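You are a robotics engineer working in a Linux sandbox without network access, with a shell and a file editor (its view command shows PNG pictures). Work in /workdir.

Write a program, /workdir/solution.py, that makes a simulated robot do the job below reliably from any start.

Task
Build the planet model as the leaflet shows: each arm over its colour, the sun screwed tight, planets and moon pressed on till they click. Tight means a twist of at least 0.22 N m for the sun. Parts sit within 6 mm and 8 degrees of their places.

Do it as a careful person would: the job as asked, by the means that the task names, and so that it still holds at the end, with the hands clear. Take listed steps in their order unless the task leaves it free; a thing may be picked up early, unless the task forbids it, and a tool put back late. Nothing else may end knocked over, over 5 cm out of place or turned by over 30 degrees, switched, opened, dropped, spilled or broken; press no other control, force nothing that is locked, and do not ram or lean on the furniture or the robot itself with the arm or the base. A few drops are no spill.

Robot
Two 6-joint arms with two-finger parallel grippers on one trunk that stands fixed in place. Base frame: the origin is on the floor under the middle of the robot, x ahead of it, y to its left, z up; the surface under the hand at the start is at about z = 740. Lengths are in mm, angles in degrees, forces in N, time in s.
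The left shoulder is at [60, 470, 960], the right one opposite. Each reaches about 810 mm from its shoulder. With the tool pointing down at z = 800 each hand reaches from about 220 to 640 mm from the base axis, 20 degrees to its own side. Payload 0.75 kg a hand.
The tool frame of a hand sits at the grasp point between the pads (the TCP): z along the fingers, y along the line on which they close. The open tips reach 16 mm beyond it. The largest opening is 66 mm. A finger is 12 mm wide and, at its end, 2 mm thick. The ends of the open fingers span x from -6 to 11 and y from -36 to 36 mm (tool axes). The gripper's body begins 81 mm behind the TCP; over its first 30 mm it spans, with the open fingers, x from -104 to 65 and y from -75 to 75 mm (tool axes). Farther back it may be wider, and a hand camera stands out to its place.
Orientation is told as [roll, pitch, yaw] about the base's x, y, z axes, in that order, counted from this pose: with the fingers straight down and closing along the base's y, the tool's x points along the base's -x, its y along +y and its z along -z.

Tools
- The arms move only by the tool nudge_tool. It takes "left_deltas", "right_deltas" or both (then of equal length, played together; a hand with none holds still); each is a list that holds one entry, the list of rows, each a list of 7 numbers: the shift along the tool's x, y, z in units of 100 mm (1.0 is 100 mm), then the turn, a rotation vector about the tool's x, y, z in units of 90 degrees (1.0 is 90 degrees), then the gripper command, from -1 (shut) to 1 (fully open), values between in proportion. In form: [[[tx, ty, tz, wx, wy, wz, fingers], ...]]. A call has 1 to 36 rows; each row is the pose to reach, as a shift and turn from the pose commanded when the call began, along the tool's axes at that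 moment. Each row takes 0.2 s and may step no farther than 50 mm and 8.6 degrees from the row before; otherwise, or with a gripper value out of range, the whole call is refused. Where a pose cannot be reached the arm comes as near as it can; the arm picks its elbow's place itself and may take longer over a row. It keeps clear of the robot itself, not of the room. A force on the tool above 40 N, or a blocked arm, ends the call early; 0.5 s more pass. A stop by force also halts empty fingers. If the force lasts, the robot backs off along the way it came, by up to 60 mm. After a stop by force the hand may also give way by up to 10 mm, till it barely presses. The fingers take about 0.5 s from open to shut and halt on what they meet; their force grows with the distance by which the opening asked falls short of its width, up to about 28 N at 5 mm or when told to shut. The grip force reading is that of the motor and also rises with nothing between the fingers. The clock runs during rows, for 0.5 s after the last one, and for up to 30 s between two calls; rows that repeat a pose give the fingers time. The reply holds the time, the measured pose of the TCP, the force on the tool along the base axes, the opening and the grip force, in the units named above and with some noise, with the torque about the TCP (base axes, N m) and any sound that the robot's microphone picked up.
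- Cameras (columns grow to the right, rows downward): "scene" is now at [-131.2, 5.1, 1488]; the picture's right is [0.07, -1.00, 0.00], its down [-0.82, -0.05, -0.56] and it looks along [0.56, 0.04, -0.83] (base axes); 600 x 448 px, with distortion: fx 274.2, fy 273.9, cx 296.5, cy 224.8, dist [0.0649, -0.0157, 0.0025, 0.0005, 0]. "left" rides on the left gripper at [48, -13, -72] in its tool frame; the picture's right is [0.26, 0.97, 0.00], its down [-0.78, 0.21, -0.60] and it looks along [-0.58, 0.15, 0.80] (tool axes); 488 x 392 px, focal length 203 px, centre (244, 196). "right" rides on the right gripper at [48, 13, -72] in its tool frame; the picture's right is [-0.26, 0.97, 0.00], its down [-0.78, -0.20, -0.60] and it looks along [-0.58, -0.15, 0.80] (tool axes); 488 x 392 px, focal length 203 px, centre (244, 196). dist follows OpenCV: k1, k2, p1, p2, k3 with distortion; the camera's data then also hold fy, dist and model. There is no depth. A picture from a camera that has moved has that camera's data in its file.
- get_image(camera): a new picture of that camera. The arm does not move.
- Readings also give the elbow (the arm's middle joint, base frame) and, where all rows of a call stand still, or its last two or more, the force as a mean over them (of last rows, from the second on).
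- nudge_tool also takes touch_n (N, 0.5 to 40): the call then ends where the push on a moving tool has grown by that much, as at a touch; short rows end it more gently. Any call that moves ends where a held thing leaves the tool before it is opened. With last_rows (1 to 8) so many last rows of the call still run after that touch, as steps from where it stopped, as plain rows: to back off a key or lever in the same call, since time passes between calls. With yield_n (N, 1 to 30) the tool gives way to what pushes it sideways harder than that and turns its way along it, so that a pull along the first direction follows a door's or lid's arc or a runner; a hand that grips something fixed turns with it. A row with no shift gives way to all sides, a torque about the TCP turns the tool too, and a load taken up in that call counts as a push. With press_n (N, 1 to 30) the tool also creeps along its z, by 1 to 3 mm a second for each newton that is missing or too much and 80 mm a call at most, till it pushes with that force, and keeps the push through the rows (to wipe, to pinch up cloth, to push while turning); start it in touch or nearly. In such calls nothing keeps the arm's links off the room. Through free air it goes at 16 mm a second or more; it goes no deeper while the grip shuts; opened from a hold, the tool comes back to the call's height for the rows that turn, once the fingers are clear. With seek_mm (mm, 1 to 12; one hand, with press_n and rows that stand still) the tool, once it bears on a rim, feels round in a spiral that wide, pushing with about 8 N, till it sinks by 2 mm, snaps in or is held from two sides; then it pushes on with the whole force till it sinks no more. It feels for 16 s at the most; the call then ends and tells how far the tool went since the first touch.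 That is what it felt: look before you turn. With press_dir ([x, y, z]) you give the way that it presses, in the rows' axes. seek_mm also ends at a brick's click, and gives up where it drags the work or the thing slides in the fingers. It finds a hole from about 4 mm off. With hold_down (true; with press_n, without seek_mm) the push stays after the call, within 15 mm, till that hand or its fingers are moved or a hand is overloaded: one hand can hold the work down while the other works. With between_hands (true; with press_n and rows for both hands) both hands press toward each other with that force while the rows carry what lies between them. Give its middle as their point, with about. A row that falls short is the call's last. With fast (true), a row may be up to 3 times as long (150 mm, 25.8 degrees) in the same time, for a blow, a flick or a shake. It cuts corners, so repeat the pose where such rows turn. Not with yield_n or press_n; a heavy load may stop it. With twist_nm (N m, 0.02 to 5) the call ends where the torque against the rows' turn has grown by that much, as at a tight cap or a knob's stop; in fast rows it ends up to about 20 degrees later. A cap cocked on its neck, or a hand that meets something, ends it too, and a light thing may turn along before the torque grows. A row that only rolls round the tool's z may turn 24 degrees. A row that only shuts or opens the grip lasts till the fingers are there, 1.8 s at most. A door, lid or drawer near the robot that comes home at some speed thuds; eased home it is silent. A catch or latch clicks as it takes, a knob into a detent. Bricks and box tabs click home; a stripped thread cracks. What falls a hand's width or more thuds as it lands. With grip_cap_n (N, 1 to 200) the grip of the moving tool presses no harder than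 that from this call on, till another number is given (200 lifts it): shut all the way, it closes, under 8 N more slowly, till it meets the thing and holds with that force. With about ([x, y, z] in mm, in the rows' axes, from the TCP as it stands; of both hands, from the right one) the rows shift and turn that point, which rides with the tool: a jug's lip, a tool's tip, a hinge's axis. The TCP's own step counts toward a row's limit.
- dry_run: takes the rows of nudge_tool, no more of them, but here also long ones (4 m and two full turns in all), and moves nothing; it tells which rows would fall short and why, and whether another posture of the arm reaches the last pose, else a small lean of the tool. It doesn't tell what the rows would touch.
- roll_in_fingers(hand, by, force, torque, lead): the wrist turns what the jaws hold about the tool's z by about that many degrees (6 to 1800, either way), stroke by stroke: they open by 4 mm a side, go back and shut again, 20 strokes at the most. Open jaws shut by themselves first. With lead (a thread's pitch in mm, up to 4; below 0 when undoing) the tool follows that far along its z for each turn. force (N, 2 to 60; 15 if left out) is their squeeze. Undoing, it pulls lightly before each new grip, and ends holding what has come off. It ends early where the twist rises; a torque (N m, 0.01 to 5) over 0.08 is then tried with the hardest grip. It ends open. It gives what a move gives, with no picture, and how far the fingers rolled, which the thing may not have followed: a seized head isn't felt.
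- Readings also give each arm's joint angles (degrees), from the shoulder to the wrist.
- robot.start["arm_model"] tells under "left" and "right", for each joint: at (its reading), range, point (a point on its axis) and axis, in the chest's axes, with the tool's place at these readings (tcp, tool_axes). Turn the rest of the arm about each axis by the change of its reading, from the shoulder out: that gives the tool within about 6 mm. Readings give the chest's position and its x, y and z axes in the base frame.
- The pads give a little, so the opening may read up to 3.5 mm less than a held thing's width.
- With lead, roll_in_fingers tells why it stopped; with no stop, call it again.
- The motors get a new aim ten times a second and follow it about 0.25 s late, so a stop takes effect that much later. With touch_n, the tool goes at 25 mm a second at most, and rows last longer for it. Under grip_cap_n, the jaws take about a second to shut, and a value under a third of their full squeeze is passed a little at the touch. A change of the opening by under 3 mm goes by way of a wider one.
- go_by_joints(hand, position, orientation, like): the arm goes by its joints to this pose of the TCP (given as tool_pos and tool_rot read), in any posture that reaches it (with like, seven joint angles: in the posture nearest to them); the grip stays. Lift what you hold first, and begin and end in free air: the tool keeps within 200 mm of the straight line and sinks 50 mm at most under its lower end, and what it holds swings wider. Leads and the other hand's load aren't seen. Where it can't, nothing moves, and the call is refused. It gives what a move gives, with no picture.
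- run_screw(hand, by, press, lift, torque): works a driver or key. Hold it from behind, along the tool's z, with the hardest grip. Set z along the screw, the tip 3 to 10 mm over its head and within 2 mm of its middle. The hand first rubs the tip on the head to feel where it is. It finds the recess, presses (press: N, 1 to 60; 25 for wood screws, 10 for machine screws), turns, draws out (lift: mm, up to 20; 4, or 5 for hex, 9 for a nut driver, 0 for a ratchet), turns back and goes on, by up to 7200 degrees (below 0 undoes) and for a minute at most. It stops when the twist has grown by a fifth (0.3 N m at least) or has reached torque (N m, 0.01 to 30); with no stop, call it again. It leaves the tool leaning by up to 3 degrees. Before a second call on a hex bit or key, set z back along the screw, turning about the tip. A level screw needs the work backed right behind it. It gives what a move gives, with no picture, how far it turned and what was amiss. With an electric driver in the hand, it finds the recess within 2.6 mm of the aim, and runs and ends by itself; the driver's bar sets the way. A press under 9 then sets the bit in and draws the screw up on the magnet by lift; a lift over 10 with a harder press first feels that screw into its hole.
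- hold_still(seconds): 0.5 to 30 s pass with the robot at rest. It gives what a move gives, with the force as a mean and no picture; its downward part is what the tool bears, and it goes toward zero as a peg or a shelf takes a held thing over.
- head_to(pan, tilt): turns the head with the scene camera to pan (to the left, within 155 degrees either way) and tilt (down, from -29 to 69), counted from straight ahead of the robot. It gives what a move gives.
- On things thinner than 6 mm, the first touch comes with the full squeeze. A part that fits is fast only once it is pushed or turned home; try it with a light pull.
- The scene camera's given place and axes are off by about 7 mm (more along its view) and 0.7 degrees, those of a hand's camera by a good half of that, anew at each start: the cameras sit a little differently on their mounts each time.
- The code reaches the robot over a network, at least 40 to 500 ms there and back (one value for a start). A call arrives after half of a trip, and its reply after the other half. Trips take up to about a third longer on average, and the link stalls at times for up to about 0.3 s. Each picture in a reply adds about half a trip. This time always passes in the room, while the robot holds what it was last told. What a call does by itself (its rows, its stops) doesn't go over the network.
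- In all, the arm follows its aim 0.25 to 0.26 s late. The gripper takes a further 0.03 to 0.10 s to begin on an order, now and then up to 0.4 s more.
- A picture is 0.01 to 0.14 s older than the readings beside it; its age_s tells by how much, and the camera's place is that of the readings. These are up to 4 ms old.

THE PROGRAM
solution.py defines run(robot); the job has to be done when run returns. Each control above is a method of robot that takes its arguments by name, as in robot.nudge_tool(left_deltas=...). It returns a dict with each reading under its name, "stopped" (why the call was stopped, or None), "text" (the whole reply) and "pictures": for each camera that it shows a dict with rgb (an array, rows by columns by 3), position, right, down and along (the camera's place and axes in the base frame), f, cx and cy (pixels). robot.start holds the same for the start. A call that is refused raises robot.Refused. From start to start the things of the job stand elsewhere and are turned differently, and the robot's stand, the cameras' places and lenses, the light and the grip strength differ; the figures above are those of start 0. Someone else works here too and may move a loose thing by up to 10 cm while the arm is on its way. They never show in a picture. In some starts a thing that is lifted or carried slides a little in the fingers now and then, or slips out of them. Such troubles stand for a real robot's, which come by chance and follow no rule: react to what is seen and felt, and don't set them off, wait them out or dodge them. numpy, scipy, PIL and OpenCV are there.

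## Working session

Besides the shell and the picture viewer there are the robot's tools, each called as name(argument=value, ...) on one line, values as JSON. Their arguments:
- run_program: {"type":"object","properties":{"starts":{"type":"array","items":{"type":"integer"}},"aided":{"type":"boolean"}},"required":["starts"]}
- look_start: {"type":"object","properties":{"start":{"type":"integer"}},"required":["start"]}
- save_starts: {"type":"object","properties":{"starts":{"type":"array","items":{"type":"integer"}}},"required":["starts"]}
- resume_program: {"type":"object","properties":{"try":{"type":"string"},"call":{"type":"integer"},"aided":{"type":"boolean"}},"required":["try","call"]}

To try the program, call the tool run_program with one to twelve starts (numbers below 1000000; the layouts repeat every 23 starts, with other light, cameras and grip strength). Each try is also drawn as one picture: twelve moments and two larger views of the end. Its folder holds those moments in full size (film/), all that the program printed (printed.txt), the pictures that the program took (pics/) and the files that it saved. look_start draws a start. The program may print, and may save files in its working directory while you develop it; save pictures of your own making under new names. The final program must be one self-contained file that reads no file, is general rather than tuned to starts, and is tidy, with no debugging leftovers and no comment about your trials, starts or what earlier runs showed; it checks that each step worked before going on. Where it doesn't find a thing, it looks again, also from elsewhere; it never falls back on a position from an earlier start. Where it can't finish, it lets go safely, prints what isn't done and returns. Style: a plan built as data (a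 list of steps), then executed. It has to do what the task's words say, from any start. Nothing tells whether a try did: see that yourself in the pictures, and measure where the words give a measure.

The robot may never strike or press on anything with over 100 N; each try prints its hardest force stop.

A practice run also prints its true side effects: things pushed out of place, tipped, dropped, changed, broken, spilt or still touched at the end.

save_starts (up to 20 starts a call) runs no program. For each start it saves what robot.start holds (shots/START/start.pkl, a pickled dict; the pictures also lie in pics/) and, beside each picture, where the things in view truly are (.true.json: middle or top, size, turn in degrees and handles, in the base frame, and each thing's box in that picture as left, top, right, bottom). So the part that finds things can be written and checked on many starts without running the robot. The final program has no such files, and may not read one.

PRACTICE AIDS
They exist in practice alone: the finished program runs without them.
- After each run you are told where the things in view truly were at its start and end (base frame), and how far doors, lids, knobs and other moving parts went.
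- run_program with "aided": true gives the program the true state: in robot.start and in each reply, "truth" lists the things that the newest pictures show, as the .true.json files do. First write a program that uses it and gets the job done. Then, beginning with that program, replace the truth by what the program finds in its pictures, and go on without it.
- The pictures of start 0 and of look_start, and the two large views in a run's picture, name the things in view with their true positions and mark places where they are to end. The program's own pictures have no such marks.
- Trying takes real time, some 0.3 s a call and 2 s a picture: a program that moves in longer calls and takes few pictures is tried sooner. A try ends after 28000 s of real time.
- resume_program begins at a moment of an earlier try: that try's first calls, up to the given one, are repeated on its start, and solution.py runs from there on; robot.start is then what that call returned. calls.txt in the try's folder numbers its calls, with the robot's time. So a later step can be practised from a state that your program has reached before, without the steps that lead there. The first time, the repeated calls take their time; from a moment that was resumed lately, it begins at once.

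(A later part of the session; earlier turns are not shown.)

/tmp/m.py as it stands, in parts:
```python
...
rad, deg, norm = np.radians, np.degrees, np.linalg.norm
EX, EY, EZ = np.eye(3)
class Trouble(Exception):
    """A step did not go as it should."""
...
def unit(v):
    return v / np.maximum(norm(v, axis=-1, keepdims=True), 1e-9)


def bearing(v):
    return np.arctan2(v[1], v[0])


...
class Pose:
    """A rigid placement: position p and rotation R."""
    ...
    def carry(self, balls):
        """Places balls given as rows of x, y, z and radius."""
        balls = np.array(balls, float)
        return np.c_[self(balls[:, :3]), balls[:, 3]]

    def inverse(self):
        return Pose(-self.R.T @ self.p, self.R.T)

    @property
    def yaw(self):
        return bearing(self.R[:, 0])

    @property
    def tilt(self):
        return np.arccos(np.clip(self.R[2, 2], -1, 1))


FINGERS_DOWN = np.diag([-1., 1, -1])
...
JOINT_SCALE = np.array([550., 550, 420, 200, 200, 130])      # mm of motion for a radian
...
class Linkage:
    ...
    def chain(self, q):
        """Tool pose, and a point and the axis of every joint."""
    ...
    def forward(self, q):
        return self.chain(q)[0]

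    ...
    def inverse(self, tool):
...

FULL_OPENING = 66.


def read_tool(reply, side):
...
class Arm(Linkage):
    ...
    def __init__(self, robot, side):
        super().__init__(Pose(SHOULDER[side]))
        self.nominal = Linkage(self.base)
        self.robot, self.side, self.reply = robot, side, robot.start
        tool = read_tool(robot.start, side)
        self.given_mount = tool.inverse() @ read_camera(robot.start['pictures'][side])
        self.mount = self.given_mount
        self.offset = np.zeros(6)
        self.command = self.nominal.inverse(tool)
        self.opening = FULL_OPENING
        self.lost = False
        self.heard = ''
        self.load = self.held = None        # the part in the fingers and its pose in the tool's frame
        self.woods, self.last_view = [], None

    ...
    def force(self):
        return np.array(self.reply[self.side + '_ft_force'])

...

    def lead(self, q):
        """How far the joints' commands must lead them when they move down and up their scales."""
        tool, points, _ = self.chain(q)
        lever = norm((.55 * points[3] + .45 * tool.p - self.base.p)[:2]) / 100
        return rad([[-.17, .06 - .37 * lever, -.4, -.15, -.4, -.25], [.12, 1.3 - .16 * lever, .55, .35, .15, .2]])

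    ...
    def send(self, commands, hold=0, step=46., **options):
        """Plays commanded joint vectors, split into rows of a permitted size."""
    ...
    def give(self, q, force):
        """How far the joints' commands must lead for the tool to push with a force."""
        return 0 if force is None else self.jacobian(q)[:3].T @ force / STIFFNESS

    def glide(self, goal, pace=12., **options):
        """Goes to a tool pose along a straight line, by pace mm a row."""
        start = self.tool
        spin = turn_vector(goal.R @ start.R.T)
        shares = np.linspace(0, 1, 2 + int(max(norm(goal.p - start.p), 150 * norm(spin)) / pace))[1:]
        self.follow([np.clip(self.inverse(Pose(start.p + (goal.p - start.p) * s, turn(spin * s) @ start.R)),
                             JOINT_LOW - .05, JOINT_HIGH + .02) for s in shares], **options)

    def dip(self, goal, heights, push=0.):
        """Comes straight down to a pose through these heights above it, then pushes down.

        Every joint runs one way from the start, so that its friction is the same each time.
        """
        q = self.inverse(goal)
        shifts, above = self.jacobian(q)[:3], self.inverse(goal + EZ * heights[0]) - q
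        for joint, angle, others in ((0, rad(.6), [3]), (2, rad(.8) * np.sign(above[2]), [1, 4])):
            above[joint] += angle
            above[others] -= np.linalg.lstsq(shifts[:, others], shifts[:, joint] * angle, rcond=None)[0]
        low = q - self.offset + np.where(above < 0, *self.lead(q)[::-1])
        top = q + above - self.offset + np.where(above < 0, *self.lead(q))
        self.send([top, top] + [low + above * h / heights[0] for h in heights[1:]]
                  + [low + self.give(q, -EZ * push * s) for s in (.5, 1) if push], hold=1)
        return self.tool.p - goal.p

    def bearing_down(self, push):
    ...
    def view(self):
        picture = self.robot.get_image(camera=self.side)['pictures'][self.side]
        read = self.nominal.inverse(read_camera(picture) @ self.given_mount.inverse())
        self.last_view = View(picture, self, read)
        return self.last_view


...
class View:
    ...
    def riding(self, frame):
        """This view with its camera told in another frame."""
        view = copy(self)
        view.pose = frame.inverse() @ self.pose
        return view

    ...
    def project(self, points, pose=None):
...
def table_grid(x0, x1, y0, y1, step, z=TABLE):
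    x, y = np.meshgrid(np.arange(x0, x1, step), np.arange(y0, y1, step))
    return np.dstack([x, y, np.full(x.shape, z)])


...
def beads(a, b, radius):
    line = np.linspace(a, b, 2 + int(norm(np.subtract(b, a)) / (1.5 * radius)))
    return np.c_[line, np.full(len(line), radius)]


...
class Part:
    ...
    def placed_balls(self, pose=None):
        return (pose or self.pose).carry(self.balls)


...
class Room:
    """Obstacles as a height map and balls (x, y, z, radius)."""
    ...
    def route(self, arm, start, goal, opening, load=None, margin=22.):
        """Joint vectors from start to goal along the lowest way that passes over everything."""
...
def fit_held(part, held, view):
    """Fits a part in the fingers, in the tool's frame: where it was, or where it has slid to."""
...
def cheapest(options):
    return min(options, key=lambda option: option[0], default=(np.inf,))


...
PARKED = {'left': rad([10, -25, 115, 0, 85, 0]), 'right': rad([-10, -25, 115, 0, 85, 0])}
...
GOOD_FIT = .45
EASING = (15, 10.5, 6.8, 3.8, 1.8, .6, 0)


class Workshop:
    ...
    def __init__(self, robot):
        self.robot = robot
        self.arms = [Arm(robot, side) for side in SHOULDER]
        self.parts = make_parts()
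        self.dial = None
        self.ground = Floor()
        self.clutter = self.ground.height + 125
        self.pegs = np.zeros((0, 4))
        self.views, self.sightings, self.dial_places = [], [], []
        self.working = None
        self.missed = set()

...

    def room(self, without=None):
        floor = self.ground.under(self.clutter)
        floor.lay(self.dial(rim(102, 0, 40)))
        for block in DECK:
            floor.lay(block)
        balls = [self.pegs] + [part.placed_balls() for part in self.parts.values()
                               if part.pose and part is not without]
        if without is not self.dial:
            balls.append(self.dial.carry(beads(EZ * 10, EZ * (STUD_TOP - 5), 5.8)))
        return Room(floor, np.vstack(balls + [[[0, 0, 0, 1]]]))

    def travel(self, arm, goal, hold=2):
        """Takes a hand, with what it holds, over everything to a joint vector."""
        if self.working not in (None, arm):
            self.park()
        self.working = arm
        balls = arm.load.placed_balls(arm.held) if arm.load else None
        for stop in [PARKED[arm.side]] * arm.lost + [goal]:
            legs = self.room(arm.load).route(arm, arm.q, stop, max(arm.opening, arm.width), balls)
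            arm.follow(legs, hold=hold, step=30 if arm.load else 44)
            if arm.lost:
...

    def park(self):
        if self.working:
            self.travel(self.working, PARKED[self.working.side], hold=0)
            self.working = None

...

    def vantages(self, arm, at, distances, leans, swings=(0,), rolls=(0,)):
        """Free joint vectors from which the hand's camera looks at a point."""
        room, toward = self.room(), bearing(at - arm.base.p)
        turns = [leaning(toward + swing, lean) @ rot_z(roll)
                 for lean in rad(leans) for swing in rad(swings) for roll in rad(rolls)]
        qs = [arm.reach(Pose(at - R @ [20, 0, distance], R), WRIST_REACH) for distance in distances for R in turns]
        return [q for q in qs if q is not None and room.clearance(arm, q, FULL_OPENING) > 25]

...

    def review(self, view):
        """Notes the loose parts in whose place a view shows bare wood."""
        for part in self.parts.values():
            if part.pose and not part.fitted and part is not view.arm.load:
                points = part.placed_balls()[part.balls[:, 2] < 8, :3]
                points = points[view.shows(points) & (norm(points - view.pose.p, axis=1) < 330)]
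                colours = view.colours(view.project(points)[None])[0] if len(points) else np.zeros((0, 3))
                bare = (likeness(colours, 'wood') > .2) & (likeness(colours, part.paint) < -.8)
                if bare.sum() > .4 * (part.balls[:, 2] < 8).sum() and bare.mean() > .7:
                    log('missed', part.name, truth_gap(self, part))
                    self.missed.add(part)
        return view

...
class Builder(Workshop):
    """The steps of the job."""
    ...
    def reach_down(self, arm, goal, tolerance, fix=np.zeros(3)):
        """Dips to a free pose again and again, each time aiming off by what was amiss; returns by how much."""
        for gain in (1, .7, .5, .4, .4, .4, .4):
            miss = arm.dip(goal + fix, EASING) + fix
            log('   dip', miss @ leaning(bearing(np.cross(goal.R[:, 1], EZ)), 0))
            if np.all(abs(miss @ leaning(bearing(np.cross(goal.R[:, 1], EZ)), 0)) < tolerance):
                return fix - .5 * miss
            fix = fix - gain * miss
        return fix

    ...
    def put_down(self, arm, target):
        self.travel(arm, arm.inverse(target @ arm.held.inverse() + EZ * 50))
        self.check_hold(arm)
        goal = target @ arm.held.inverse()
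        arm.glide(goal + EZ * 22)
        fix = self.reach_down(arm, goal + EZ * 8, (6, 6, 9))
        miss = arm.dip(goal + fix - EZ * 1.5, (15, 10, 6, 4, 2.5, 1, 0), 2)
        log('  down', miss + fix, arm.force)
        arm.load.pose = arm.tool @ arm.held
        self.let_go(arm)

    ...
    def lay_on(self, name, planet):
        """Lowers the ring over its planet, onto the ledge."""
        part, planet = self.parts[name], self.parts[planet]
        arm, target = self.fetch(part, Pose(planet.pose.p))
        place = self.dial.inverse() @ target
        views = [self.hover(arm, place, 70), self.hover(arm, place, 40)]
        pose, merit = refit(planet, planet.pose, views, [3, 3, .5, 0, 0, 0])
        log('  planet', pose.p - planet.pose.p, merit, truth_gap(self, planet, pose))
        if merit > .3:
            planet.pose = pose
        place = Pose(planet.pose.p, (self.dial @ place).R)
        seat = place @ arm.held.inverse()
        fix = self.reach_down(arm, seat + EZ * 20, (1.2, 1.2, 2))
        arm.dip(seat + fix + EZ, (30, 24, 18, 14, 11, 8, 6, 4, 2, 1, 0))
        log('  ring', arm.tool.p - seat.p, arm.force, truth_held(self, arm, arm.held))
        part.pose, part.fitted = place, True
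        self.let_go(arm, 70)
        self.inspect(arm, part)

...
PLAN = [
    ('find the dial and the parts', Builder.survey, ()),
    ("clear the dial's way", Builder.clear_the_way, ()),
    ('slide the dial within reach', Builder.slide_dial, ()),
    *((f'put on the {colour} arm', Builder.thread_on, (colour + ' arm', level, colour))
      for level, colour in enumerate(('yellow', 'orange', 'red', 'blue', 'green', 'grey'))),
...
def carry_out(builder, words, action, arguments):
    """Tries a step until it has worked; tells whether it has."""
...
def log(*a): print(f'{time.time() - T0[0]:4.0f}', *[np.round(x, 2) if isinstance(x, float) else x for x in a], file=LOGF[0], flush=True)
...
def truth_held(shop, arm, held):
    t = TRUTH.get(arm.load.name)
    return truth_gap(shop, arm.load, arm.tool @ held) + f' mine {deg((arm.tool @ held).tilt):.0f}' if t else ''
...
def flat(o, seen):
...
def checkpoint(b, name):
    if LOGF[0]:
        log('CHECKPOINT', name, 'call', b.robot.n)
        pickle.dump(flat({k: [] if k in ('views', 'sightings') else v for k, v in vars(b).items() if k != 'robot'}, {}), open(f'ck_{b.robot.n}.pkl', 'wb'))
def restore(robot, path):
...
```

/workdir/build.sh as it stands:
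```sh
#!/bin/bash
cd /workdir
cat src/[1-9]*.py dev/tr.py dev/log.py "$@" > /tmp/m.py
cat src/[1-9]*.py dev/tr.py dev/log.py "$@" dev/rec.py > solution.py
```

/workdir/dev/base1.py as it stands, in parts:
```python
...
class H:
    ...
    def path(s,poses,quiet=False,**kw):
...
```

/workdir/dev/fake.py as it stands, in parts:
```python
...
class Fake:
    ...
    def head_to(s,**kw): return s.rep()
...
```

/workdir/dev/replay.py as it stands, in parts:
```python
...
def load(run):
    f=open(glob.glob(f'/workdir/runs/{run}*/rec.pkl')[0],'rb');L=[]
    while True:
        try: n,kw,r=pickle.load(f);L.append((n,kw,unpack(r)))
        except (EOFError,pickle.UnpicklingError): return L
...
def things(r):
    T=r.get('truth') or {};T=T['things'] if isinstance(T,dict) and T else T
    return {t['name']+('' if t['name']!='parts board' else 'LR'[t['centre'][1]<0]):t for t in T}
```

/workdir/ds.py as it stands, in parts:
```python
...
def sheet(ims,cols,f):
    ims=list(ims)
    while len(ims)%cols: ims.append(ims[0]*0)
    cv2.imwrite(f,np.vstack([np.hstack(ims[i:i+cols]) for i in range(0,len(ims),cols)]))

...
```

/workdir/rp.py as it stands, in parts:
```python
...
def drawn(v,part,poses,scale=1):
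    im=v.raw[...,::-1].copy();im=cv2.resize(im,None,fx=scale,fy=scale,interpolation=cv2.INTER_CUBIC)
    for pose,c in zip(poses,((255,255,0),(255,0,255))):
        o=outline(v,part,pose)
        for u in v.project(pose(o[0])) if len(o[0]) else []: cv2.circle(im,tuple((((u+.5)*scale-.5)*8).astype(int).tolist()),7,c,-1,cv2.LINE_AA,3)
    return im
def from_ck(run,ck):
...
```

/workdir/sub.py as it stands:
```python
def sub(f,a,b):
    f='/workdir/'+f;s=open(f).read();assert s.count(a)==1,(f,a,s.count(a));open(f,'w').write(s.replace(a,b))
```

```bash
cd /workdir && python3 - <<'E'
import glob,json,collections
seen=collections.defaultdict(set)
for f in glob.glob('shots/*/**/*.true.json',recursive=True):
    d=json.load(open(f)); s=int(f.split('/')[1])%23
    for t in (d if isinstance(d,list) else d.get('things',[])):
        if t.get('tilt',0)>3: seen[t['name']].add((s,t['tilt'],tuple(t['centre']),tuple(t['foot_top_z'])))
for k,v in seen.items(): print(k,sorted(v))
E
```

```text
orange planet [(3, 61, (642.0, 5.0, 758.0), (723.0, 793.0)), (6, 79, (377.0, -122.0, 759.0), (727.0, 791.0)), (10, 82, (278.0, -465.0, 759.0), (731.0, 788.0))]
grey planet [(3, 78, (575.0, -392.0, 747.0), (735.0, 759.0)), (5, 78, (392.0, -300.0, 747.0), (735.0, 759.0))]
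yellow planet [(11, 57, (589.0, -405.0, 755.0), (720.0, 791.0)), (18, 57, (565.0, -352.0, 755.0), (720.0, 791.0))]
green planet [(13, 71, (644.0, -448.0, 749.0), (732.0, 765.0))]
white moon [(10, 82, (509.0, -203.0, 746.0), (736.0, 756.0))]
blue planet [(16, 82, (663.0, -277.0, 750.0), (733.0, 767.0)), (18, 70, (371.0, -177.0, 749.0), (731.0, 767.0))]
```

```bash
cd /workdir && cat > t28.py <<'E'
from rp import *
import sys
run,a,b_=sys.argv[1],int(sys.argv[2]),int(sys.argv[3]);names=sys.argv[4].split(',')
L=load(run)
for i in range(a,b_):
    n,kw,r=L[i]
    if isinstance(r,str): print(i,n,r);continue
    T=things(r);s='right' if 'right_deltas' in kw else 'left' if 'left_deltas' in kw else None
    print(i,n[:5],*( [np.array(r[s+'_tool_pos']),np.array(r[s+'_ft_force']),r[s+'_gripper_width']] if s else []),*[f"|{np.array(T[k]['centre'])} y{T[k]['yaw']:.0f} t{T[k]['tilt']}" for k in names if k in T],*[l[:30] for l in r.get('text','').split('\n') if 'heard' in l])
E
python3 t28.py 029_start56 645 680 "yellow planet,yellow arm,star dial"; python3 - <<'E'
import sys;sys.path.insert(0,'/workdir')
import os;os.chdir('/workdir')
from rp import *
L=load('029_start56');print(things(L[660][2]).get('yellow planet'));print(things(L[660][2]).get('yellow arm'))
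E
```

```text
645 nudge [ 473.6 -543.5  829.8] [-5.4  1.1  0.7] 53.9 |[ 479. -552.  761.] y-113 t0 |[392. -49. 821.] y-21 t0 |[319. -22. 802.] y-81 t0
646 nudge [ 475.9 -542.8  795.9] [ 2.1 -1.2  2.3] 53.9 |[ 479. -552.  761.] y-113 t0 |[392. -49. 821.] y-21 t0 |[319. -22. 802.] y-81 t0
647 get_i |[ 479. -552.  761.] y-113 t0 |[392. -49. 821.] y-21 t0 |[319. -22. 802.] y-81 t0
648 nudge [ 475.4 -542.6  768.4] [ 2.1 -0.2  2. ] 53.9 |[ 479. -552.  761.] y-113 t0 |[392. -49. 821.] y-21 t0 |[319. -22. 802.] y-81 t0
649 nudge [ 475.1 -546.7  769.6] [ 1.9 -1.3  2.8] 53.9 |[ 479. -552.  761.] y-113 t0 |[392. -49. 821.] y-21 t0 |[319. -22. 802.] y-81 t0
650 nudge [ 477.6 -547.5  772.6] [ 1.1 -0.1  2.5] 53.9 |[ 479. -552.  761.] y-113 t0 |[392. -49. 821.] y-21 t0 |[319. -22. 802.] y-81 t0
651 nudge [ 475.9 -547.9  772.2] [ 1.7 -0.3  1.8] 53.9 |[ 479. -552.  761.] y-113 t0 |[392. -49. 821.] y-21 t0 |[319. -22. 802.] y-81 t0
652 nudge [ 476.  -547.8  773. ] [1.6 0.  2. ] 53.9 |[ 479. -552.  761.] y-113 t0 |[392. -49. 821.] y-21 t0 |[319. -22. 802.] y-81 t0
653 nudge [ 475.7 -547.8  772.5] [ 2.  -0.7  5.9] 38.4 |[ 480. -553.  761.] y-113 t2 |[392. -49. 821.] y-21 t0 |[319. -22. 802.] y-81 t0
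654 nudge [ 475.1 -544.8  782.3] [-0.8  1.3 -3.9] 38.4 |[ 480. -549.  771.] y-112 t1 |[392. -49. 821.] y-21 t0 |[319. -22. 802.] y-81 t0
655 nudge [ 475.3 -541.9  814.9] [-0.2  1.  -3. ] 38.4 |[ 480. -545.  804.] y-112 t2 |[392. -49. 821.] y-21 t0 |[319. -22. 802.] y-81 t0
656 get_i |[ 480. -545.  804.] y-112 t2 |[392. -49. 821.] y-21 t0 |[319. -22. 802.] y-81 t0
657 nudge [469.2 -74.5 959.5] [-4.5 -5.5 -1.7] 38.4 |[470. -83. 948.] y-104 t1 |[392. -49. 821.] y-21 t0 |[319. -22. 802.] y-81 t0
658 get_i |[470. -83. 948.] y-104 t1 |[392. -49. 821.] y-21 t0 |[319. -22. 802.] y-81 t0
659 nudge [467.6 -72.1 930.7] [1.5 1.8 1.6] 38.4 |[469. -80. 919.] y-104 t1 |[392. -49. 821.] y-21 t0 |[319. -22. 802.] y-81 t0
660 get_i |[469. -80. 919.] y-104 t1 |[392. -49. 821.] y-21 t0 |[319. -22. 802.] y-81 t0
661 nudge [468.3 -72.3 916.4] [0.8 0.6 1.8] 38.4 |[470. -80. 905.] y-104 t1 |[392. -49. 821.] y-21 t0 |[319. -22. 802.] y-81 t0
662 nudge [468.1 -70.7 909.9] [1.5 1.1 1.8] 38.4 |[470. -79. 899.] y-104 t1 |[392. -49. 821.] y-21 t0 |[319. -22. 802.] y-81 t0
663 nudge [470.7 -69.  905.5] [ 4.5  4.9 11.2] 38.4 |[472. -77. 895.] y-104 t4 |[392. -49. 821.] y-21 t0 |[319. -22. 802.] y-81 t0
664 nudge [468.9 -71.2 920. ] [-0.2 -0.7 -3.4] 38.4 |[470. -80. 909.] y-103 t5 |[392. -49. 821.] y-21 t0 |[319. -22. 802.] y-81 t0
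665 get_i |[470. -80. 909.] y-103 t5 |[392. -49. 821.] y-21 t0 |[319. -22. 802.] y-81 t0
666 nudge [467.9 -71.3 911.2] [1.  1.6 2.6] 38.4 |[470. -80. 900.] y-103 t5 |[392. -49. 821.] y-21 t0 |[319. -22. 802.] y-81 t0
667 nudge [466.6 -71.7 912. ] [1.  2.2 1.4] 38.4 |[468. -80. 901.] y-104 t5 |[392. -49. 821.] y-21 t0 |[319. -22. 802.] y-81 t0
668 nudge [467.1 -71.1 906.1] [ 2.1  1.3 10.6] 38.4 |[469. -80. 895.] y-103 t5 |[392. -49. 821.] y-21 t0 |[319. -22. 802.] y-81 t0
669 nudge [468.5 -72.2 918.7] [ 0.2 -0.7 -3.5] 38.4 |[470. -81. 908.] y-103 t5 |[392. -49. 821.] y-21 t0 |[319. -22. 802.] y-81 t0
670 get_i |[470. -81. 908.] y-103 t5 |[392. -49. 821.] y-21 t0 |[319. -22. 802.] y-81 t0
671 nudge [467.6 -73.2 913.3] [0.9 0.8 1.2] 38.4 |[470. -81. 902.] y-103 t4 |[392. -49. 821.] y-21 t0 |[319. -22. 802.] y-81 t0
672 nudge [467.3 -74.6 901. ] [1.6 0.1 3.1] 38.4 |[470. -83. 890.] y-104 t4 |[392. -49. 821.] y-21 t0 |[319. -22. 802.] y-81 t0
673 nudge [467.  -75.  899.3] [-3.8 -3.3  5.3] 38.4 |[469. -83. 888.] y-103 t4 |[392. -49. 821.] y-21 t0 |[319. -22. 802.] y-81 t0
674 nudge [466.6 -75.9 898.9] [-2.7 -3.4  8.5] 38.4 |[469. -84. 888.] y-103 t2 |[392. -49. 821.] y-21 t0 |[319. -22. 802.] y-81 t0
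675 nudge [466.5 -75.8 899.3] [-4.1 -4.  -2. ] 38.4 |[469. -84. 888.] y-103 t2 |[392. -49. 821.] y-21 t0 |[319. -22. 802.] y-81 t0
676 nudge [467.4 -76.4 900.1] [-2.7 -3.2 -1.7] 46.5 |[ 392. -210.  763.] y41 t112 |[392. -49. 821.] y-21 t0 |[319. -22. 802.] y-81 t0 heard: thud
677 nudge [467.3 -75.4 900.4] [-0.5  0.4  0.7] 0.2 |[ 378. -266.  759.] y-54 t122 |[392. -49. 821.] y-21 t0 |[319. -22. 802.] y-81 t0
678 nudge [466.8 -78.7 891.5] [0.3 0.4 2. ] 0.2 |[ 378. -266.  759.] y-54 t122 |[392. -49. 821.] y-21 t0 |[319. -22. 802.] y-81 t0
679 nudge [466.3 -83.8 877.9] [ 0.6 -0.1  0.9] 0.2 |[ 378. -266.  759.] y-54 t122 |[392. -49. 821.] y-21 t0 |[319. -22. 802.] y-81 t0
{'name': 'yellow planet', 'centre': [469.0, -80.0, 919.0], 'size': [40.0, 40.0, 42.0], 'yaw': -104.0, 'tilt': 1, 'foot_top_z': [898.0, 940.0]}
{'name': 'yellow arm', 'centre': [392.0, -49.0, 821.0], 'size': [177.0, 25.0, 106.0], 'yaw': -21.0, 'tilt': 0, 'foot_top_z': [768.0, 874.0]}
```

```bash
cd /workdir && cp -r src /tmp/src_029 && python3 - <<'E'
from sub import sub
# ---- arm: continuous sinking
sub('src/20_arm.py','''    def dip(self, goal, heights, push=0.):
        """Comes straight down to a pose through these heights above it, then pushes down.
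''','''    def dip(self, goal):
        """Comes straight down to a pose from a little above it; returns by how much it missed.
''')
sub('src/20_arm.py','''self.inverse(goal + EZ * heights[0]) - q''','''self.inverse(goal + EZ * EASING[0]) - q''')
sub('src/20_arm.py','''        self.send([top, top] + [low + above * h / heights[0] for h in heights[1:]]
                  + [low + self.give(q, -EZ * push * s) for s in (.5, 1) if push], hold=1)
        return self.tool.p - goal.p
''','''        self.slope = above / EASING[0]
        self.send([top, top] + [low + self.slope * height for height in EASING[1:]], hold=1)
        return self.tool.p - goal.p

    def sink(self, depth, push=0.):
        """Carries the last dip on by some depth, then pushes down harder by some force."""
        steps = [self.command - self.slope * d for d in np.linspace(0, depth, 2 + int(abs(depth) / 1.2))[1:]]
        self.send(steps + [steps[-1] + self.give(self.q, -EZ * push * s) for s in (.5, 1) if push], hold=1)
''')
sub('src/20_arm.py','''FULL_OPENING = 66.
''','''FULL_OPENING = 66.
EASING = (15, 10.5, 6.8, 3.8, 1.8, .6, 0)       # the heights through which a dip comes down
''')
sub('src/20_arm.py','''        self.opening = FULL_OPENING
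        self.lost = False
''','''        self.slope = np.zeros(6)            # the joints' change for each mm of the last dip
        self.opening = FULL_OPENING
        self.lost = False
''')
sub('src/20_arm.py','''    def lead(self, q):''','''    @property
    def balls(self):
        """Hand and forearm as an obstacle to the other arm."""
        tool, points, _ = self.chain(self.q)
        hand = [(0, 0, -5, 10 + self.width / 2), (0, 0, -45, 30 + self.width / 2), (0, 40, -95, 42),
                (0, -40, -95, 42), (-65, 0, -115, 50), (48, 0, -85, 35), (0, 0, -150, 48)]
        return np.vstack([tool.carry(hand), beads(points[2], points[3], 45)])

    def lead(self, q):''')
sub('src/70_shop.py','''EASING = (15, 10.5, 6.8, 3.8, 1.8, .6, 0)
''','')
sub('src/70_shop.py','''        self.working = None
        self.missed''','''        self.working = self.watching = None
        self.missed''')
sub('src/70_shop.py','''    def room(self, without=None):
''','''    def other(self, arm):
        return self.arms[arm is self.arms[0]]

    def room(self, without=None, beside=None):
''')
sub('src/70_shop.py','''        return Room(floor, np.vstack(balls + [[[0, 0, 0, 1]]]))

    def travel(self, arm, goal, hold=2):
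        """Takes a hand, with what it holds, over everything to a joint vector."""
        if self.working not in (None, arm):
            self.park()
        self.working = arm
        balls = arm.load.placed_balls(arm.held) if arm.load else None
        for stop in [PARKED[arm.side]] * arm.lost + [goal]:
            legs = self.room(arm.load).route(arm, arm.q, stop, max(arm.opening, arm.width), balls)
''','''        if beside:
            balls += [beside.balls + [0, 0, rise, 12] for rise in (0, 50)]
        return Room(floor, np.vstack(balls + [[[0, 0, 0, 1]]]))

    def travel(self, arm, goal, hold=2):
        """Sends a hand to work at a joint vector, with the other one out of its way."""
        self.stop_watching()
        if self.working not in (None, arm):
            self.park()
        self.working = arm
        self.move(arm, goal, self.room(arm.load), hold)

    def move(self, arm, goal, room, hold=2):
        """Takes a hand, with what it holds, over everything to a joint vector."""
        balls = arm.load.placed_balls(arm.held) if arm.load else None
        for stop in [PARKED[arm.side]] * arm.lost + [goal]:
            legs = room.route(arm, arm.q, stop, max(arm.opening, arm.width), balls)
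''')
sub('src/70_shop.py','''    def park(self):
        if self.working:''','''    def stop_watching(self):
        if self.watching:
            self.move(self.watching, PARKED[self.watching.side], self.room(beside=self.working), 0)
            self.watching = None

    def park(self):
        if self.working:''')
sub('src/70_shop.py','''    def vantages(self, arm, at, distances, leans, swings=(0,), rolls=(0,)):
        """Free joint vectors from which the hand's camera looks at a point."""
        room, toward = self.room(), bearing(at - arm.base.p)
''','''    def vantages(self, arm, at, distances, leans, swings=(0,), rolls=(0,), room=None):
        """Free joint vectors from which the hand's camera looks at a point."""
        room, toward = room or self.room(), bearing(at - arm.base.p)
''')
sub('src/70_shop.py','''    def review(self, view):''','''    def watch(self, at, eyes):
        """A view of the working hand's load from the other hand, from another side than these eyes."""
        arm, room = self.other(self.working), self.room(self.working.load, self.working)
        balls = self.room(self.working.load).balls
        balls = balls[norm((balls[:, :3] - at)[:, :2], axis=1) > 12]
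        options = []
        for q in self.vantages(arm, at, (90, 120, 160), (42, 54, 66), range(-60, 61, 15), room=room):
            eye = (arm.forward(q) @ arm.mount).p
            rays = np.linspace(at + np.outer((-25, -12, 0, 12), EZ), eye, 30).reshape(-1, 3)
            hidden = (cdist(rays, balls[:, :3]) < balls[:, 3] + 6).any(1).reshape(30, -1).any(0).mean()
            apart = max(abs(np.sin(bearing(eye - at) - bearing(other - at))) for other in eyes)
            same = sum(np.cos(bearing(eye - at) - bearing(other - at)) > .9 for other in eyes)
            options.append((3 * hidden + same + norm(eye - at) / 200 / (apart + .1) + unit(eye - at)[2]
                            + norm((q - arm.q) * JOINT_SCALE) / 3000, q))
        if not options:
            raise Trouble(f'the {arm.side} hand finds no place to watch from')
        self.watching, arm.opening = arm, FULL_OPENING
        self.move(arm, cheapest(options)[1], room)
        log('  watch', round(cheapest(options)[0], 2), len(options), deg(arm.q).round(), deg([bearing(e - at) for e in eyes + [(arm.tool @ arm.mount).p]]).round())
        return arm.view()

    def review(self, view):''')
sub('src/80_build.py','arm.dip(goal + fix, EASING) + fix','arm.dip(goal + fix) + fix')
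sub('src/80_build.py','''        fix = self.reach_down(arm, goal + EZ * 8, (6, 6, 9))
        miss = arm.dip(goal + fix - EZ * 1.5, (15, 10, 6, 4, 2.5, 1, 0), 2)
        log('  down', miss + fix, arm.force)
''','''        self.reach_down(arm, goal + EZ * 8, (6, 6, 9))
        arm.sink(arm.tool.p[2] - goal.p[2] + 1.5, 1)
        log('  down', arm.tool.p - goal.p, arm.force)
''')
sub('src/80_build.py','''        fix = self.reach_down(arm, seat + EZ * 20, (1.2, 1.2, 2))
        arm.dip(seat + fix + EZ, (30, 24, 18, 14, 11, 8, 6, 4, 2, 1, 0))
''','''        self.reach_down(arm, seat + EZ * 18, (1.2, 1.2, 2))
        arm.sink(arm.tool.p[2] - seat.p[2] - 1)
''')
E
grep -n "CHECKPOINT step 9\|CHECKPOINT step 10" runs/029_start*/log.txt
cat > dev/t_w.py <<'E'

def _feel_in(self, arm, place, entry, probe, sink, push):
    part = arm.load
    top = place @ arm.held.inverse() + EZ * entry
    fix = self.reach_down(arm, top + EZ * 9, (2, 2, 3))
    at = place([0, 0, entry - part.foot]); own = arm.view(); eyes = [own.pose.p]; n0 = self.robot.n
    for _ in range(3): eyes.append(self.watch(at, eyes).pose.p)
    pickle.dump(flat(dict(name=part.name, held=arm.held, place=place, at=at, entry=entry, n=n0, side=arm.side), {}), open(f'w_{n0}.pkl', 'wb')); checkpoint(self, 'watch')
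    grid = table_grid(-5, 5.1, -5, 5.1, .25, 0)
    belief = np.exp(-(norm(grid, axis=2) / 1.5) ** 2 / 2)
    for _ in range(6):
        aim = grid.reshape(-1, 3)[cv2.GaussianBlur(belief, (0, 0), 3.5).argmax()]
        top = place @ arm.held.inverse() + aim + EZ * entry
        fix = self.reach_down(arm, top + EZ * 3, (.6, .6, 1.5), fix)
        p0 = arm.tool.p - top.p; arm.view(); self.watching.view()
        arm.sink(p0[2] + 4)
        log('   peck', self.robot.n, aim[:2], p0, arm.tool.p - top.p, arm.force, truth_held(self, arm, arm.held)); arm.view(); self.watching.view()
        if top.p[2] - arm.tool.p[2] > 2.5:
            for k in range(4):
                arm.sink(*((4, 0) if k == 0 else (0, 3)))
                log('   sink', self.robot.n, arm.tool.p - top.p, arm.force, 'snap' in arm.heard, truth_held(self, arm, arm.held))
                if 'snap' in arm.heard: break
            arm.view(); self.watching.view()
            arm.load.pose = arm.tool @ arm.held
            return
        belief *= 1 - .8 * np.exp(-(norm(grid - aim, axis=2) / .9) ** 4)
        arm.glide(top + EZ * 14, 6, hold=2)
    raise Trouble('no')
Builder.feel_in = _feel_in
_plan = run
ATTEMPTS = 1
def run(robot):
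    b = restore(robot, '/workdir/runs/023_start25/ck_70.pkl'); b.watching = None
    for a in b.arms: a.lost = True
    robot.head_to(pan=0, tilt=55)
    for step in PLAN[11:18]: carry_out(b, *step)
E
./build.sh dev/t_w.py; python3 dev/lint.py /tmp/m.py | grep -v "unused local"
```

```text
runs/029_start49/log.txt:125: 730 CHECKPOINT step 9 call 283
runs/029_start51/log.txt:163: 922 CHECKPOINT step 9 call 352
runs/029_start51/log.txt:446:2520 CHECKPOINT step 10 call 776
runs/029_start56/log.txt:149: 836 CHECKPOINT step 9 call 324
runs/029_start56/log.txt:241:1486 CHECKPOINT step 10 call 479
runs/029_start64/log.txt:150: 873 CHECKPOINT step 9 call 343
runs/029_start64/log.txt:471:2644 CHECKPOINT step 10 call 813
unused globals ['EX', '_', '_plan', 'field', 'heard', 'truth_now']
unused methods []
```

resume_program(try="023_start25", call=549, aided=true)

```text
start 25: the program ran to its end; ended at 1392 s after 162 calls; force stops 0; side effects: none; picture: runs/030_start25/film.png
truly, at the start (base frame, mm): star dial middle [567.0, 46.0, 802.0], turned -88.0 degrees; yellow arm middle [513.0, 370.0, 799.0], turned 0.0 degrees; orange arm middle [314.0, -14.0, 785.0], turned -68.0 degrees; red arm middle [501.0, 233.0, 791.0], turned -36.0 degrees; blue arm middle [352.0, 307.0, 780.0], turned -130.0 degrees; green arm middle [466.0, 410.0, 778.0], turned 0.0 degrees; grey arm middle [611.0, 290.0, 774.0], turned -121.0 degrees; planet ring middle [517.0, -266.0, 757.0], turned -91.0 degrees; brass collar middle [416.0, 474.0, 747.0], turned 147.0 degrees; yellow planet middle [320.0, -222.0, 761.0], turned 102.0 degrees; orange planet middle [403.0, -340.0, 770.0], turned 99.0 degrees; red planet middle [609.0, -100.0, 752.0], turned -154.0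 degrees; blue planet middle [617.0, -224.0, 760.0], turned 2.0 degrees; white moon middle [444.0, -96.0, 750.0], turned -16.0 degrees; green planet middle [436.0, -58.0, 754.0], turned 89.0 degrees; grey planet middle [517.0, -83.0, 751.0], turned 109.0 degrees
truly, at the end (base frame, mm): star dial middle [323.0, 15.0, 802.0], turned -87.0 degrees; yellow arm middle [392.0, -20.0, 821.0], turned -27.0 degrees; orange arm middle [267.0, 43.0, 825.0], turned 153.0 degrees; red arm middle [365.0, 43.0, 837.0], turned 33.0 degrees; blue arm middle [278.0, -13.0, 844.0], turned -148.0 degrees; green arm middle [324.0, -16.0, 848.0], turned -88.0 degrees; grey arm middle [323.0, 37.0, 855.0], turned 91.0 degrees; planet ring middle [517.0, -266.0, 757.0], turned -91.0 degrees; brass collar middle [323.0, 15.0, 847.0], turned 139.0 degrees; yellow planet middle [320.0, -222.0, 761.0], turned 102.0 degrees; orange planet middle [298.0, -153.0, 764.0], turned 138.0 degrees; red planet middle [412.0, 73.0, 888.0], turned -136.0 degrees; blue planet middle [617.0, -224.0, 760.0], turned 2.0 degrees; green planet middle [373.0, -129.0, 754.0], turned -29.0 degrees; sun middle [323.0, 15.0, 887.0], turned -157.0 degrees; parts board middle [517.0, 311.0, 746.0], turned -89.0 degrees
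While trying to press on the green planet: no free way for the left hand.
While trying to press on the grey planet: no free way for the left hand.
While recovering: no free way for the left hand.
While trying to press on the moon: no free way for the left hand.
While recovering: no free way for the left hand.
While trying to press on the blue planet: no free way for the left hand.
While recovering: no free way for the left hand.
While trying to press on the yellow planet: no free way for the left hand.
While trying to press on the orange planet: no free way for the left hand.
```

```bash
cd /workdir; grep -v "   dip" runs/030_start25/log.txt | cut -c1-170 | head -70; grep "   dip" runs/030_start25/log.txt | tail -22
```

```text
   3 plan green planet right 1.7 [ 45.  34. 103.  16.  31. -46.] [57. 23. 91.  2. 52. -7.] lean 15
  20   seen [-1.2  0.8  0.6] [-101.8    0.3] 0.67 [err [-0.4  0.1 -1.2] tilt 0]
  28   grip 18.0 [ 3.1 -0.2  8.2]
  32   held [1.  0.4 0.2] [-0.4  0.7  0.1] 0.66 [err [ 0.5 -0.3 -1.8] tilt 2] mine 3
  38   held [ 0.1  0.1 -0.1] [-0.1  0.1  0. ] 0.59 [err [-0.  -0.5 -1.7] tilt 0] mine 1
  38   dial 97 [-0.1 -0.4  0. ] -0.0
  42   held [ 0.1 -0.   0. ] [-0.1 -0.3  0. ] 0.62 [err [ 0.5 -0.  -2.2] tilt 0] mine 1
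  42   dial 98 [-0.1 -0.1  0. ] -0.01
  42   pin [-0.2 -1.2  0. ] 0.44 [yaw 0.2]
  67   watch 1.7 12 [ -80.    3.  133.  119.   34. -137.] [-129.  134.]
  72   watch 1.56 12 [ -96.   24.  101.   76.   67. -119.] [-129.  134.  165.]
  73 TROUBLE no free way for the left hand call 33
  78   held [ 0.1  0.  -0.1] [-0.1  0.2  0. ] 0.65 [err [ 0.7 -0.4 -2.2] tilt 2] mine 2
  92   held [0.  0.  0.1] [-0.1  0.   0. ] 0.65 [err [ 0.2 -0.2 -1.2] tilt 0] mine 1
 102   down [ 2.1 -5.4 -1.7] [-1.5  0.   7.3]
 107 plan grey planet right 1.9 [ 36.  62.  45.  15.  68. -74.] [ 62.  45.  52.   8.  70. -33.] lean 15
 116   seen [-0.8 -0.7 -0.7] [0. 0.] 0.65 [err [-0.7 -0.  -0.1] tilt 0]
 129   grip 13.2 [ 3.5  0.2 10.9]
 135   held [1.5 0.4 0.8] [-0.2  0.3  0.1] 0.61 [err [ 1.2 -0.6 -2. ] tilt 3] mine 3
 143   held [-0.   0.1  0. ] [-0.   0.2  0. ] 0.61 [err [ 0.5  0.2 -2.1] tilt 1] mine 2
 143   dial 0 [118.  104.   -0.1] 5.0
 145   held [ 0.  0. -0.] [ 0.  0. -0.] 0.59 [err [ 0.5 -0.6 -1.7] tilt 1] mine 1
 145   dial 0 [-102.   -60.    -0.1] -25.0
 145   pin [-0.  -1.3  0. ] 0.41 [yaw -0.3]
 159   watch 1.53 17 [ -88.    3.  136.   95.   53. -133.] [-97. 156.]
 168   watch 1.49 17 [ -98.   24.  100.   65.   85. -125.] [ -97.  156. -174.]
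 169 TROUBLE no free way for the left hand call 70
 174   held [ 0.  0. -0.] [ 0. -0. -0.] 0.59 [err [ 0.7 -1.1 -2.4] tilt 7] mine 7
 175 TROUBLE no free way for the left hand call 72
 175 plan white moon right 2.8 [ 35.  43.  89.  42.  37. -86.] [ 62.  11. 112.  28.  33. -52.] lean 30
 175 TROUBLE no free way for the left hand call 72
 180   held [-0.  0.  0.] [ 0. -0. -0.] 0.59 [err [ 1.2  0.2 -2.1] tilt 14] mine 14
 180 TROUBLE no free way for the left hand call 74
 181 plan blue planet right 1.7 [ 28.  62.  44. -14.  67.  63.] [ 73.  28.  83. -16.  69.  90.] lean 15
 181 TROUBLE no free way for the left hand call 74
 187   held [-0.1  0.   0.1] [-0.  -0.2  0. ] 0.58 [err [ 0.5  0.2 -2.2] tilt 17] mine 17
 187 TROUBLE no free way for the left hand call 76
 188 plan yellow planet right 1.3 [ 52.  24. 121. -26.  36. 103.] [45. 39. 64.  1. 63. -3.] lean 15
 188 TROUBLE no free way for the left hand call 76
 197   held [ 0.1 -0.  -0.1] [ 0.1  0.1 -0. ] 0.59 [err [ 0.5 -0.8 -3. ] tilt 13] mine 13
 209   held [-0.1  0.2  0.1] [-0.2  0.2  0. ] 0.56 [err [ 1.4  0.9 -1.3] tilt 1] mine 0
 218   down [-2.  -0.2 -1.2] [ 0.4 -0.6  1.1]
 223 plan orange planet right 1.4 [ 24.  22. 121.  -9.  32.  46.] [ 74.  42.  57.   3.  74. -19.] lean 8
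 229   seen [ 0.4 -0.6 -0.2] [0. 0.] 0.72 [err [ 0.5  0.2 -2.2] tilt 0]
 237   grip 38.4 [ 3.5 -0.1  9.6]
 242   held [-1.   0.1 -0.4] [ 0.  0. -0.] 0.77 [err [ 1.5  0.2 -1.4] tilt 1] mine 1
 251   held [ 0.4  0.1 -0.4] [ 0. -0.  0.] 0.73 [err [ 0.5 -1.4 -1.1] tilt 2] mine 1
 251   dial 54 [-0.3  0.4  0. ] -0.01
 254   held [ 0.1  0.1 -0.2] [0. 0. 0.] 0.75 [err [ 0.8 -1.4 -1.8] tilt 2] mine 1
 254   dial 59 [-0.2  0.3  0. ] -0.01
 254   pin [-0.6  1.2  0. ] 0.54 [yaw -0.3]
 262 TROUBLE no free way for the left hand call 106
 269   held [ 0.   0.  -0.1] [0. 0. 0.] 0.76 [err [ 1.5 -1.4 -1.4] tilt 3] mine 2
 277   held [-0.2 -0.   0.4] [ 0.  0. -0.] 0.73 [err [ 0.9 -0.4 -1.6] tilt 1] mine 1
 285   down [ 1.2 -4.  -1.4] [ 0.3  1.7 15. ]
 292 plan red planet right 1.2 [ 32.  60.  55.  11.  37. -20.] [56. 44. 57.  5. 49. -9.] lean 30
 301   seen [ 0.2  0.3 -0.7] [0. 0.] 0.86 [err [ 0.8  0.8 -1. ] tilt 0]
 311   grip 15.4 [ 3.6  0.1 10.8]
 316   held [0.4 0.2 0.1] [-0.1  0.4  0.1] 0.7 [err [ 1.2 -0.3 -2.3] tilt 2] mine 2
 324   held [ 0.   0.1 -0.1] [-0.   0.3 -0. ] 0.68 [err [ 1.3 -0.2 -2.3] tilt 1] mine 2
 324   dial 0 [-102.   108.    -0.1] 35.0
 327   held [ 0.   0.  -0.1] [ 0.   0.2 -0. ] 0.68 [err [ 0.8 -0.2 -2.1] tilt 1] mine 1
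 327   dial 0 [-110.    98.    -0.1] 35.0
 327   pin [ 0.8  0.4 -0.2] 0.65 [yaw -0.0]
 351   watch 1.46 16 [ -33.    2.  138. -125.   34.  145.] [-126.  121.]
 358   watch 1.42 16 [-19.  32.  92. -70.  76. 121.] [-126.  121.   76.]
 370   watch 1.7 16 [ -81.    5.  130.   91.   55. -128.] [-126.  121.   77.  165.]
 371 CHECKPOINT watch call 147
 377    peck 151 [0. 0.] [0.6 0.1 3.8] [ 0.6 -0.8 -3.2] [1.2 2.1 2.2] [err [ 1.  -0.6 -1.8] tilt 0] mine 1
 382    sink 154 [ 1.4 -0.4 -4.7] [-0.6 -0.8  2.8] False [err [ 1.7 -0.2 -2.4] tilt 1] mine 1
 118    dip [3.5 0.4 3.3]
 121    dip [1.4 2.  0.9]
 123    dip [-1.2 -1.4 -2.8]
 125    dip [-1.1  1.   2.1]
 127    dip [-1.1 -0.3 -0.4]
 149    dip [1.8 1.2 6.3]
 151    dip [ 0.3 -0.3  0.3]
 215    dip [-0.2  0.5 -0.4]
 232    dip [-1.1 -1.7 -0.8]
 235    dip [-0.8  0.2 -1.4]
 257    dip [ 2.6 -0.9  5.5]
 261    dip [0.1 0.6 1.9]
 282    dip [ 0.8 -4.   2.1]
 303    dip [ 0.9 -2.3  0.9]
 305    dip [-2.6 -0.3 -1.4]
 308    dip [ 0.1  0.3 -2.1]
 310    dip [-0.4  0.1 -1.4]
 330    dip [ 3.2 -1.   5.9]
 333    dip [ 0.7 -0.2  6.3]
 336    dip [-2.7  0.3 -1.4]
 339    dip [-0.6  0.2 -3. ]
 373    dip [-0.3 -0.5 -0.8]
```

```bash
cd /workdir && python3 t28.py 029_start64 838 872 "grey planet,grey arm" | cut -c1-140; python3 - <<'E'
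import os;os.chdir('/workdir')
from rp import *
L=load('029_start64');T={}
for n,kw,r in L:
    if not isinstance(r,str): T.update(things(r))
print({k:v['size'] for k,v in T.items()})
E
grep "  held\|  grip" runs/029_start64/log.txt | tail -7 | cut -c1-150
```

```text
838 nudge [340.  -72.3 913.4] [-0.1  0.9 -3. ] 27.5 |[328.  16. 855.] y97 t0
839 nudge [340.  -71.8 952.3] [-0.6 -0.2 -3.2] 27.5 |[328.  16. 855.] y97 t0
840 get_i |[328.  16. 855.] y97 t0
841 nudge [ 680.9 -435.2  825.4] [2.4 0.4 1.2] 65.9 |[328.  16. 855.] y97 t0
842 get_i |[ 704. -381.  751.] y128 t0 |[328.  16. 855.] y97 t0
843 nudge [ 699.6 -384.3  822.4] [-9.3 -1.4  1. ] 29.0 |[ 704. -381.  751.] y128 t0 |[328.  16. 855.] y97 t0
844 nudge [ 699.2 -384.8  786.5] [ 0.2 -0.2  1.9] 29.0 |[ 704. -381.  751.] y128 t0 |[328.  16. 855.] y97 t0
845 get_i |[ 704. -381.  751.] y128 t0 |[328.  16. 855.] y97 t0
846 nudge [ 701.9 -382.6  765.1] [-5.3 -0.8  1.2] 29.0 |[ 704. -381.  751.] y128 t0 |[328.  16. 855.] y97 t0
847 nudge [ 700.7 -387.7  764.5] [2.7 0.4 2. ] 29.0 |[ 704. -381.  751.] y128 t0 |[328.  16. 855.] y97 t0
848 nudge [ 700.2 -387.2  763.2] [-6.8 -0.6  1.7] 29.0 |[ 704. -381.  751.] y128 t0 |[328.  16. 855.] y97 t0
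849 nudge [ 702.6 -386.3  769. ] [3.3 0.6 1.4] 29.0 |[ 704. -381.  751.] y128 t0 |[328.  16. 855.] y97 t0
850 nudge [ 701.2 -386.8  768. ] [-1.3 -0.8  1.3] 29.0 |[ 704. -381.  751.] y128 t0 |[328.  16. 855.] y97 t0
851 nudge [ 701.  -387.   767.3] [-7.2 -0.6  2.4] 13.2 |[ 704. -383.  752.] y128 t2 |[328.  16. 855.] y97 t0
852 nudge [ 698.8 -386.1  775.9] [ 6.8  0.3 -1.8] 13.2 |[ 701. -382.  760.] y128 t2 |[328.  16. 855.] y97 t0
853 nudge [ 699.6 -382.4  811.7] [ 8.   0.9 -1.3] 13.2 |[ 702. -378.  795.] y127 t1 |[328.  16. 855.] y97 t0
854 get_i |[ 702. -379.  796.] y127 t1 |[328.  16. 855.] y97 t0
855 nudge [326.2  38.5 952.9] [3.5 9.2 0.5] 13.2 |[332.  41. 941.] y121 t5 |[328.  16. 855.] y97 t0
856 get_i |[332.  41. 941.] y121 t5 |[328.  16. 855.] y97 t0
857 nudge [325.2  39.2 925.8] [-0.6  0.1  1.2] 13.2 |[330.  42. 913.] y121 t4 |[328.  16. 855.] y97 t0
858 get_i |[330.  42. 913.] y121 t4 |[328.  16. 855.] y97 t0
859 nudge [325.5  37.7 908.5] [0.5 2.1 1.6] 13.2 |[331.  41. 896.] y121 t4 |[328.  16. 855.] y97 t0
860 nudge [325.8  38.6 904. ] [0.1 0.5 1.4] 13.2 |[331.  41. 891.] y121 t4 |[328.  16. 855.] y97 t0
861 nudge [325.9  39.3 907.4] [-0.2  1.9  2.4] 13.2 |[331.  42. 895.] y121 t4 |[328.  16. 855.] y97 t0
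862 nudge [326.   40.8 899.5] [-1.1 -1.2  6.4] 13.2 |[331.  44. 887.] y121 t4 |[328.  16. 855.] y97 t0
863 nudge [325.3  39.5 915.2] [ 0.  -0.5 -2.9] 13.2 |[331.  42. 903.] y121 t4 |[328.  16. 855.] y97 t0
864 get_i |[331.  42. 903.] y121 t4 |[328.  16. 855.] y97 t0
865 nudge [325.5  39.4 906.1] [0.  2.5 2.5] 13.2 |[331.  42. 894.] y121 t4 |[328.  16. 855.] y97 t0
866 nudge [326.3  39.9 899.5] [ 1.7  6.2 11.8] 13.2 |[331.  43. 887.] y121 t4 |[328.  16. 855.] y97 t0
867 nudge [326.6  39.3 916.3] [-0.7 -0.5 -1.9] 13.2 |[332.  42. 904.] y121 t4 |[328.  16. 855.] y97 t0
868 get_i |[332.  42. 904.] y121 t4 |[328.  16. 855.] y97 t0
869 nudge [326.1  38.7 907.4] [0.  1.7 2. ] 13.2 |[331.  41. 895.] y121 t3 |[328.  16. 855.] y97 t0
870 nudge [326.4  39.5 899.4] [ 0.3  5.4 11.1] 13.2 |[331.  43. 887.] y121 t4 |[328.  16. 855.] y97 t0
871 nudge [326.3  39.2 899.5] [-2.1 -4.3  4.2] 13.2 |[331.  42. 887.] y121 t4 |[328.  16. 855.] y97 t0
2686   held [-0.3 -0.1  0.5] [ 0.2 -0.2 -0.1] 0.58 [err [-0.2  0.9 -0.2] tilt 2] mine 0
2736   grip 13.2 [ 1.7 -0.  11.7]
2741   held [ 2.7 -0.7 -8.8] [ 0.9  4.2 -0.4] 0.55 [err [-6.8  1.1  5.3] tilt 1] mine 5
2751   held [ 0.1 -0.   0.4] [-0.  -0.2  0. ] 0.58 [err [-7.1  2.2  4.7] tilt 5] mine 0
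2754   held [-0.1 -0.   0.2] [ 0.  -0.2 -0. ] 0.57 [err [-5.8  1.6  5.4] tilt 4] mine 1
2773   held [-0.1 -0.   0.2] [ 0.  -0.2 -0. ] 0.57 [err [-6.6  2.   4.5] tilt 4] mine 0
2786   held [-0.  -0.   0.2] [ 0.  -0.2 -0. ] 0.57 [err [-6.2  1.7  4.4] tilt 4] mine 0Traceback (most recent call last):
  File "<stdin>", line 6, in <module>
KeyError: 'size'
```

```bash
cd /workdir && cp /tmp/src_029/70_shop.py /tmp/70_old.py && cp src/70_shop.py /tmp/70_watch.py && cat > t29.py <<'E'
from rp import *
import re
L=load('029_start64');T={}
for n,kw,r in L:
    if not isinstance(r,str): T.update(things(r))
print({k:v.get('size') for k,v in T.items()})
b,V,L=from_ck('029_start64',813);a=b.arms[1];part=b.parts['grey planet'];ims=[]
held=Pose([1.7,0,11.7],V[845].tool.R.T)
for k in (854,856,858,864):
    r=V[k].riding(V[k].tool);seen,mer=fit_held(part,held,r);print(k,seen.p,mer)
    im=drawn(r,part,[held,seen],5);u,w=(r.project(held([0,0,-5]))*5).astype(int);ims.append(im[w-220:w+160,u-160:u+160])
sheet(ims,4,'v/a.png')
E
python3 t29.py
```

```text
{'star dial': [200.0, 200.0, 124.0], 'yellow arm': [177.0, 25.0, 106.0], 'orange arm': [147.0, 25.0, 91.0], 'red arm': [123.0, 25.0, 90.0], 'blue arm': [128.0, 25.0, 80.0], 'green arm': [83.0, 25.0, 65.0], 'grey arm': [67.0, 25.0, 55.0], 'planet ring': [58.0, 58.0, 4.0], 'brass collar': [22.0, 22.0, 14.0], 'yellow planet': [40.0, 40.0, 42.0], 'orange planet': [40.0, 40.0, 48.0], 'red planet': [17.0, 17.0, 25.0], 'blue planet': [21.0, 21.0, 29.0], 'white moon': [13.0, 13.0, 21.0], 'green planet': [20.0, 20.0, 28.0], 'sun': [52.0, 52.0, 66.0], 'grey planet': [15.0, 15.0, 23.0], 'parts boardR': [250.0, 250.0, 18.0], 'yellow face cloth': None, 'parts boardL': [260.0, 240.0, 13.0], 'red sock': None}
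854 [ 4.3  -0.61  2.79] 0.5666666666666667
856 [ 3.87 -0.66  4.07] 0.6
858 [ 4.12 -0.61  3.53] 0.6
864 [ 3.54 -0.74  4.88] 0.5483870967741935
```

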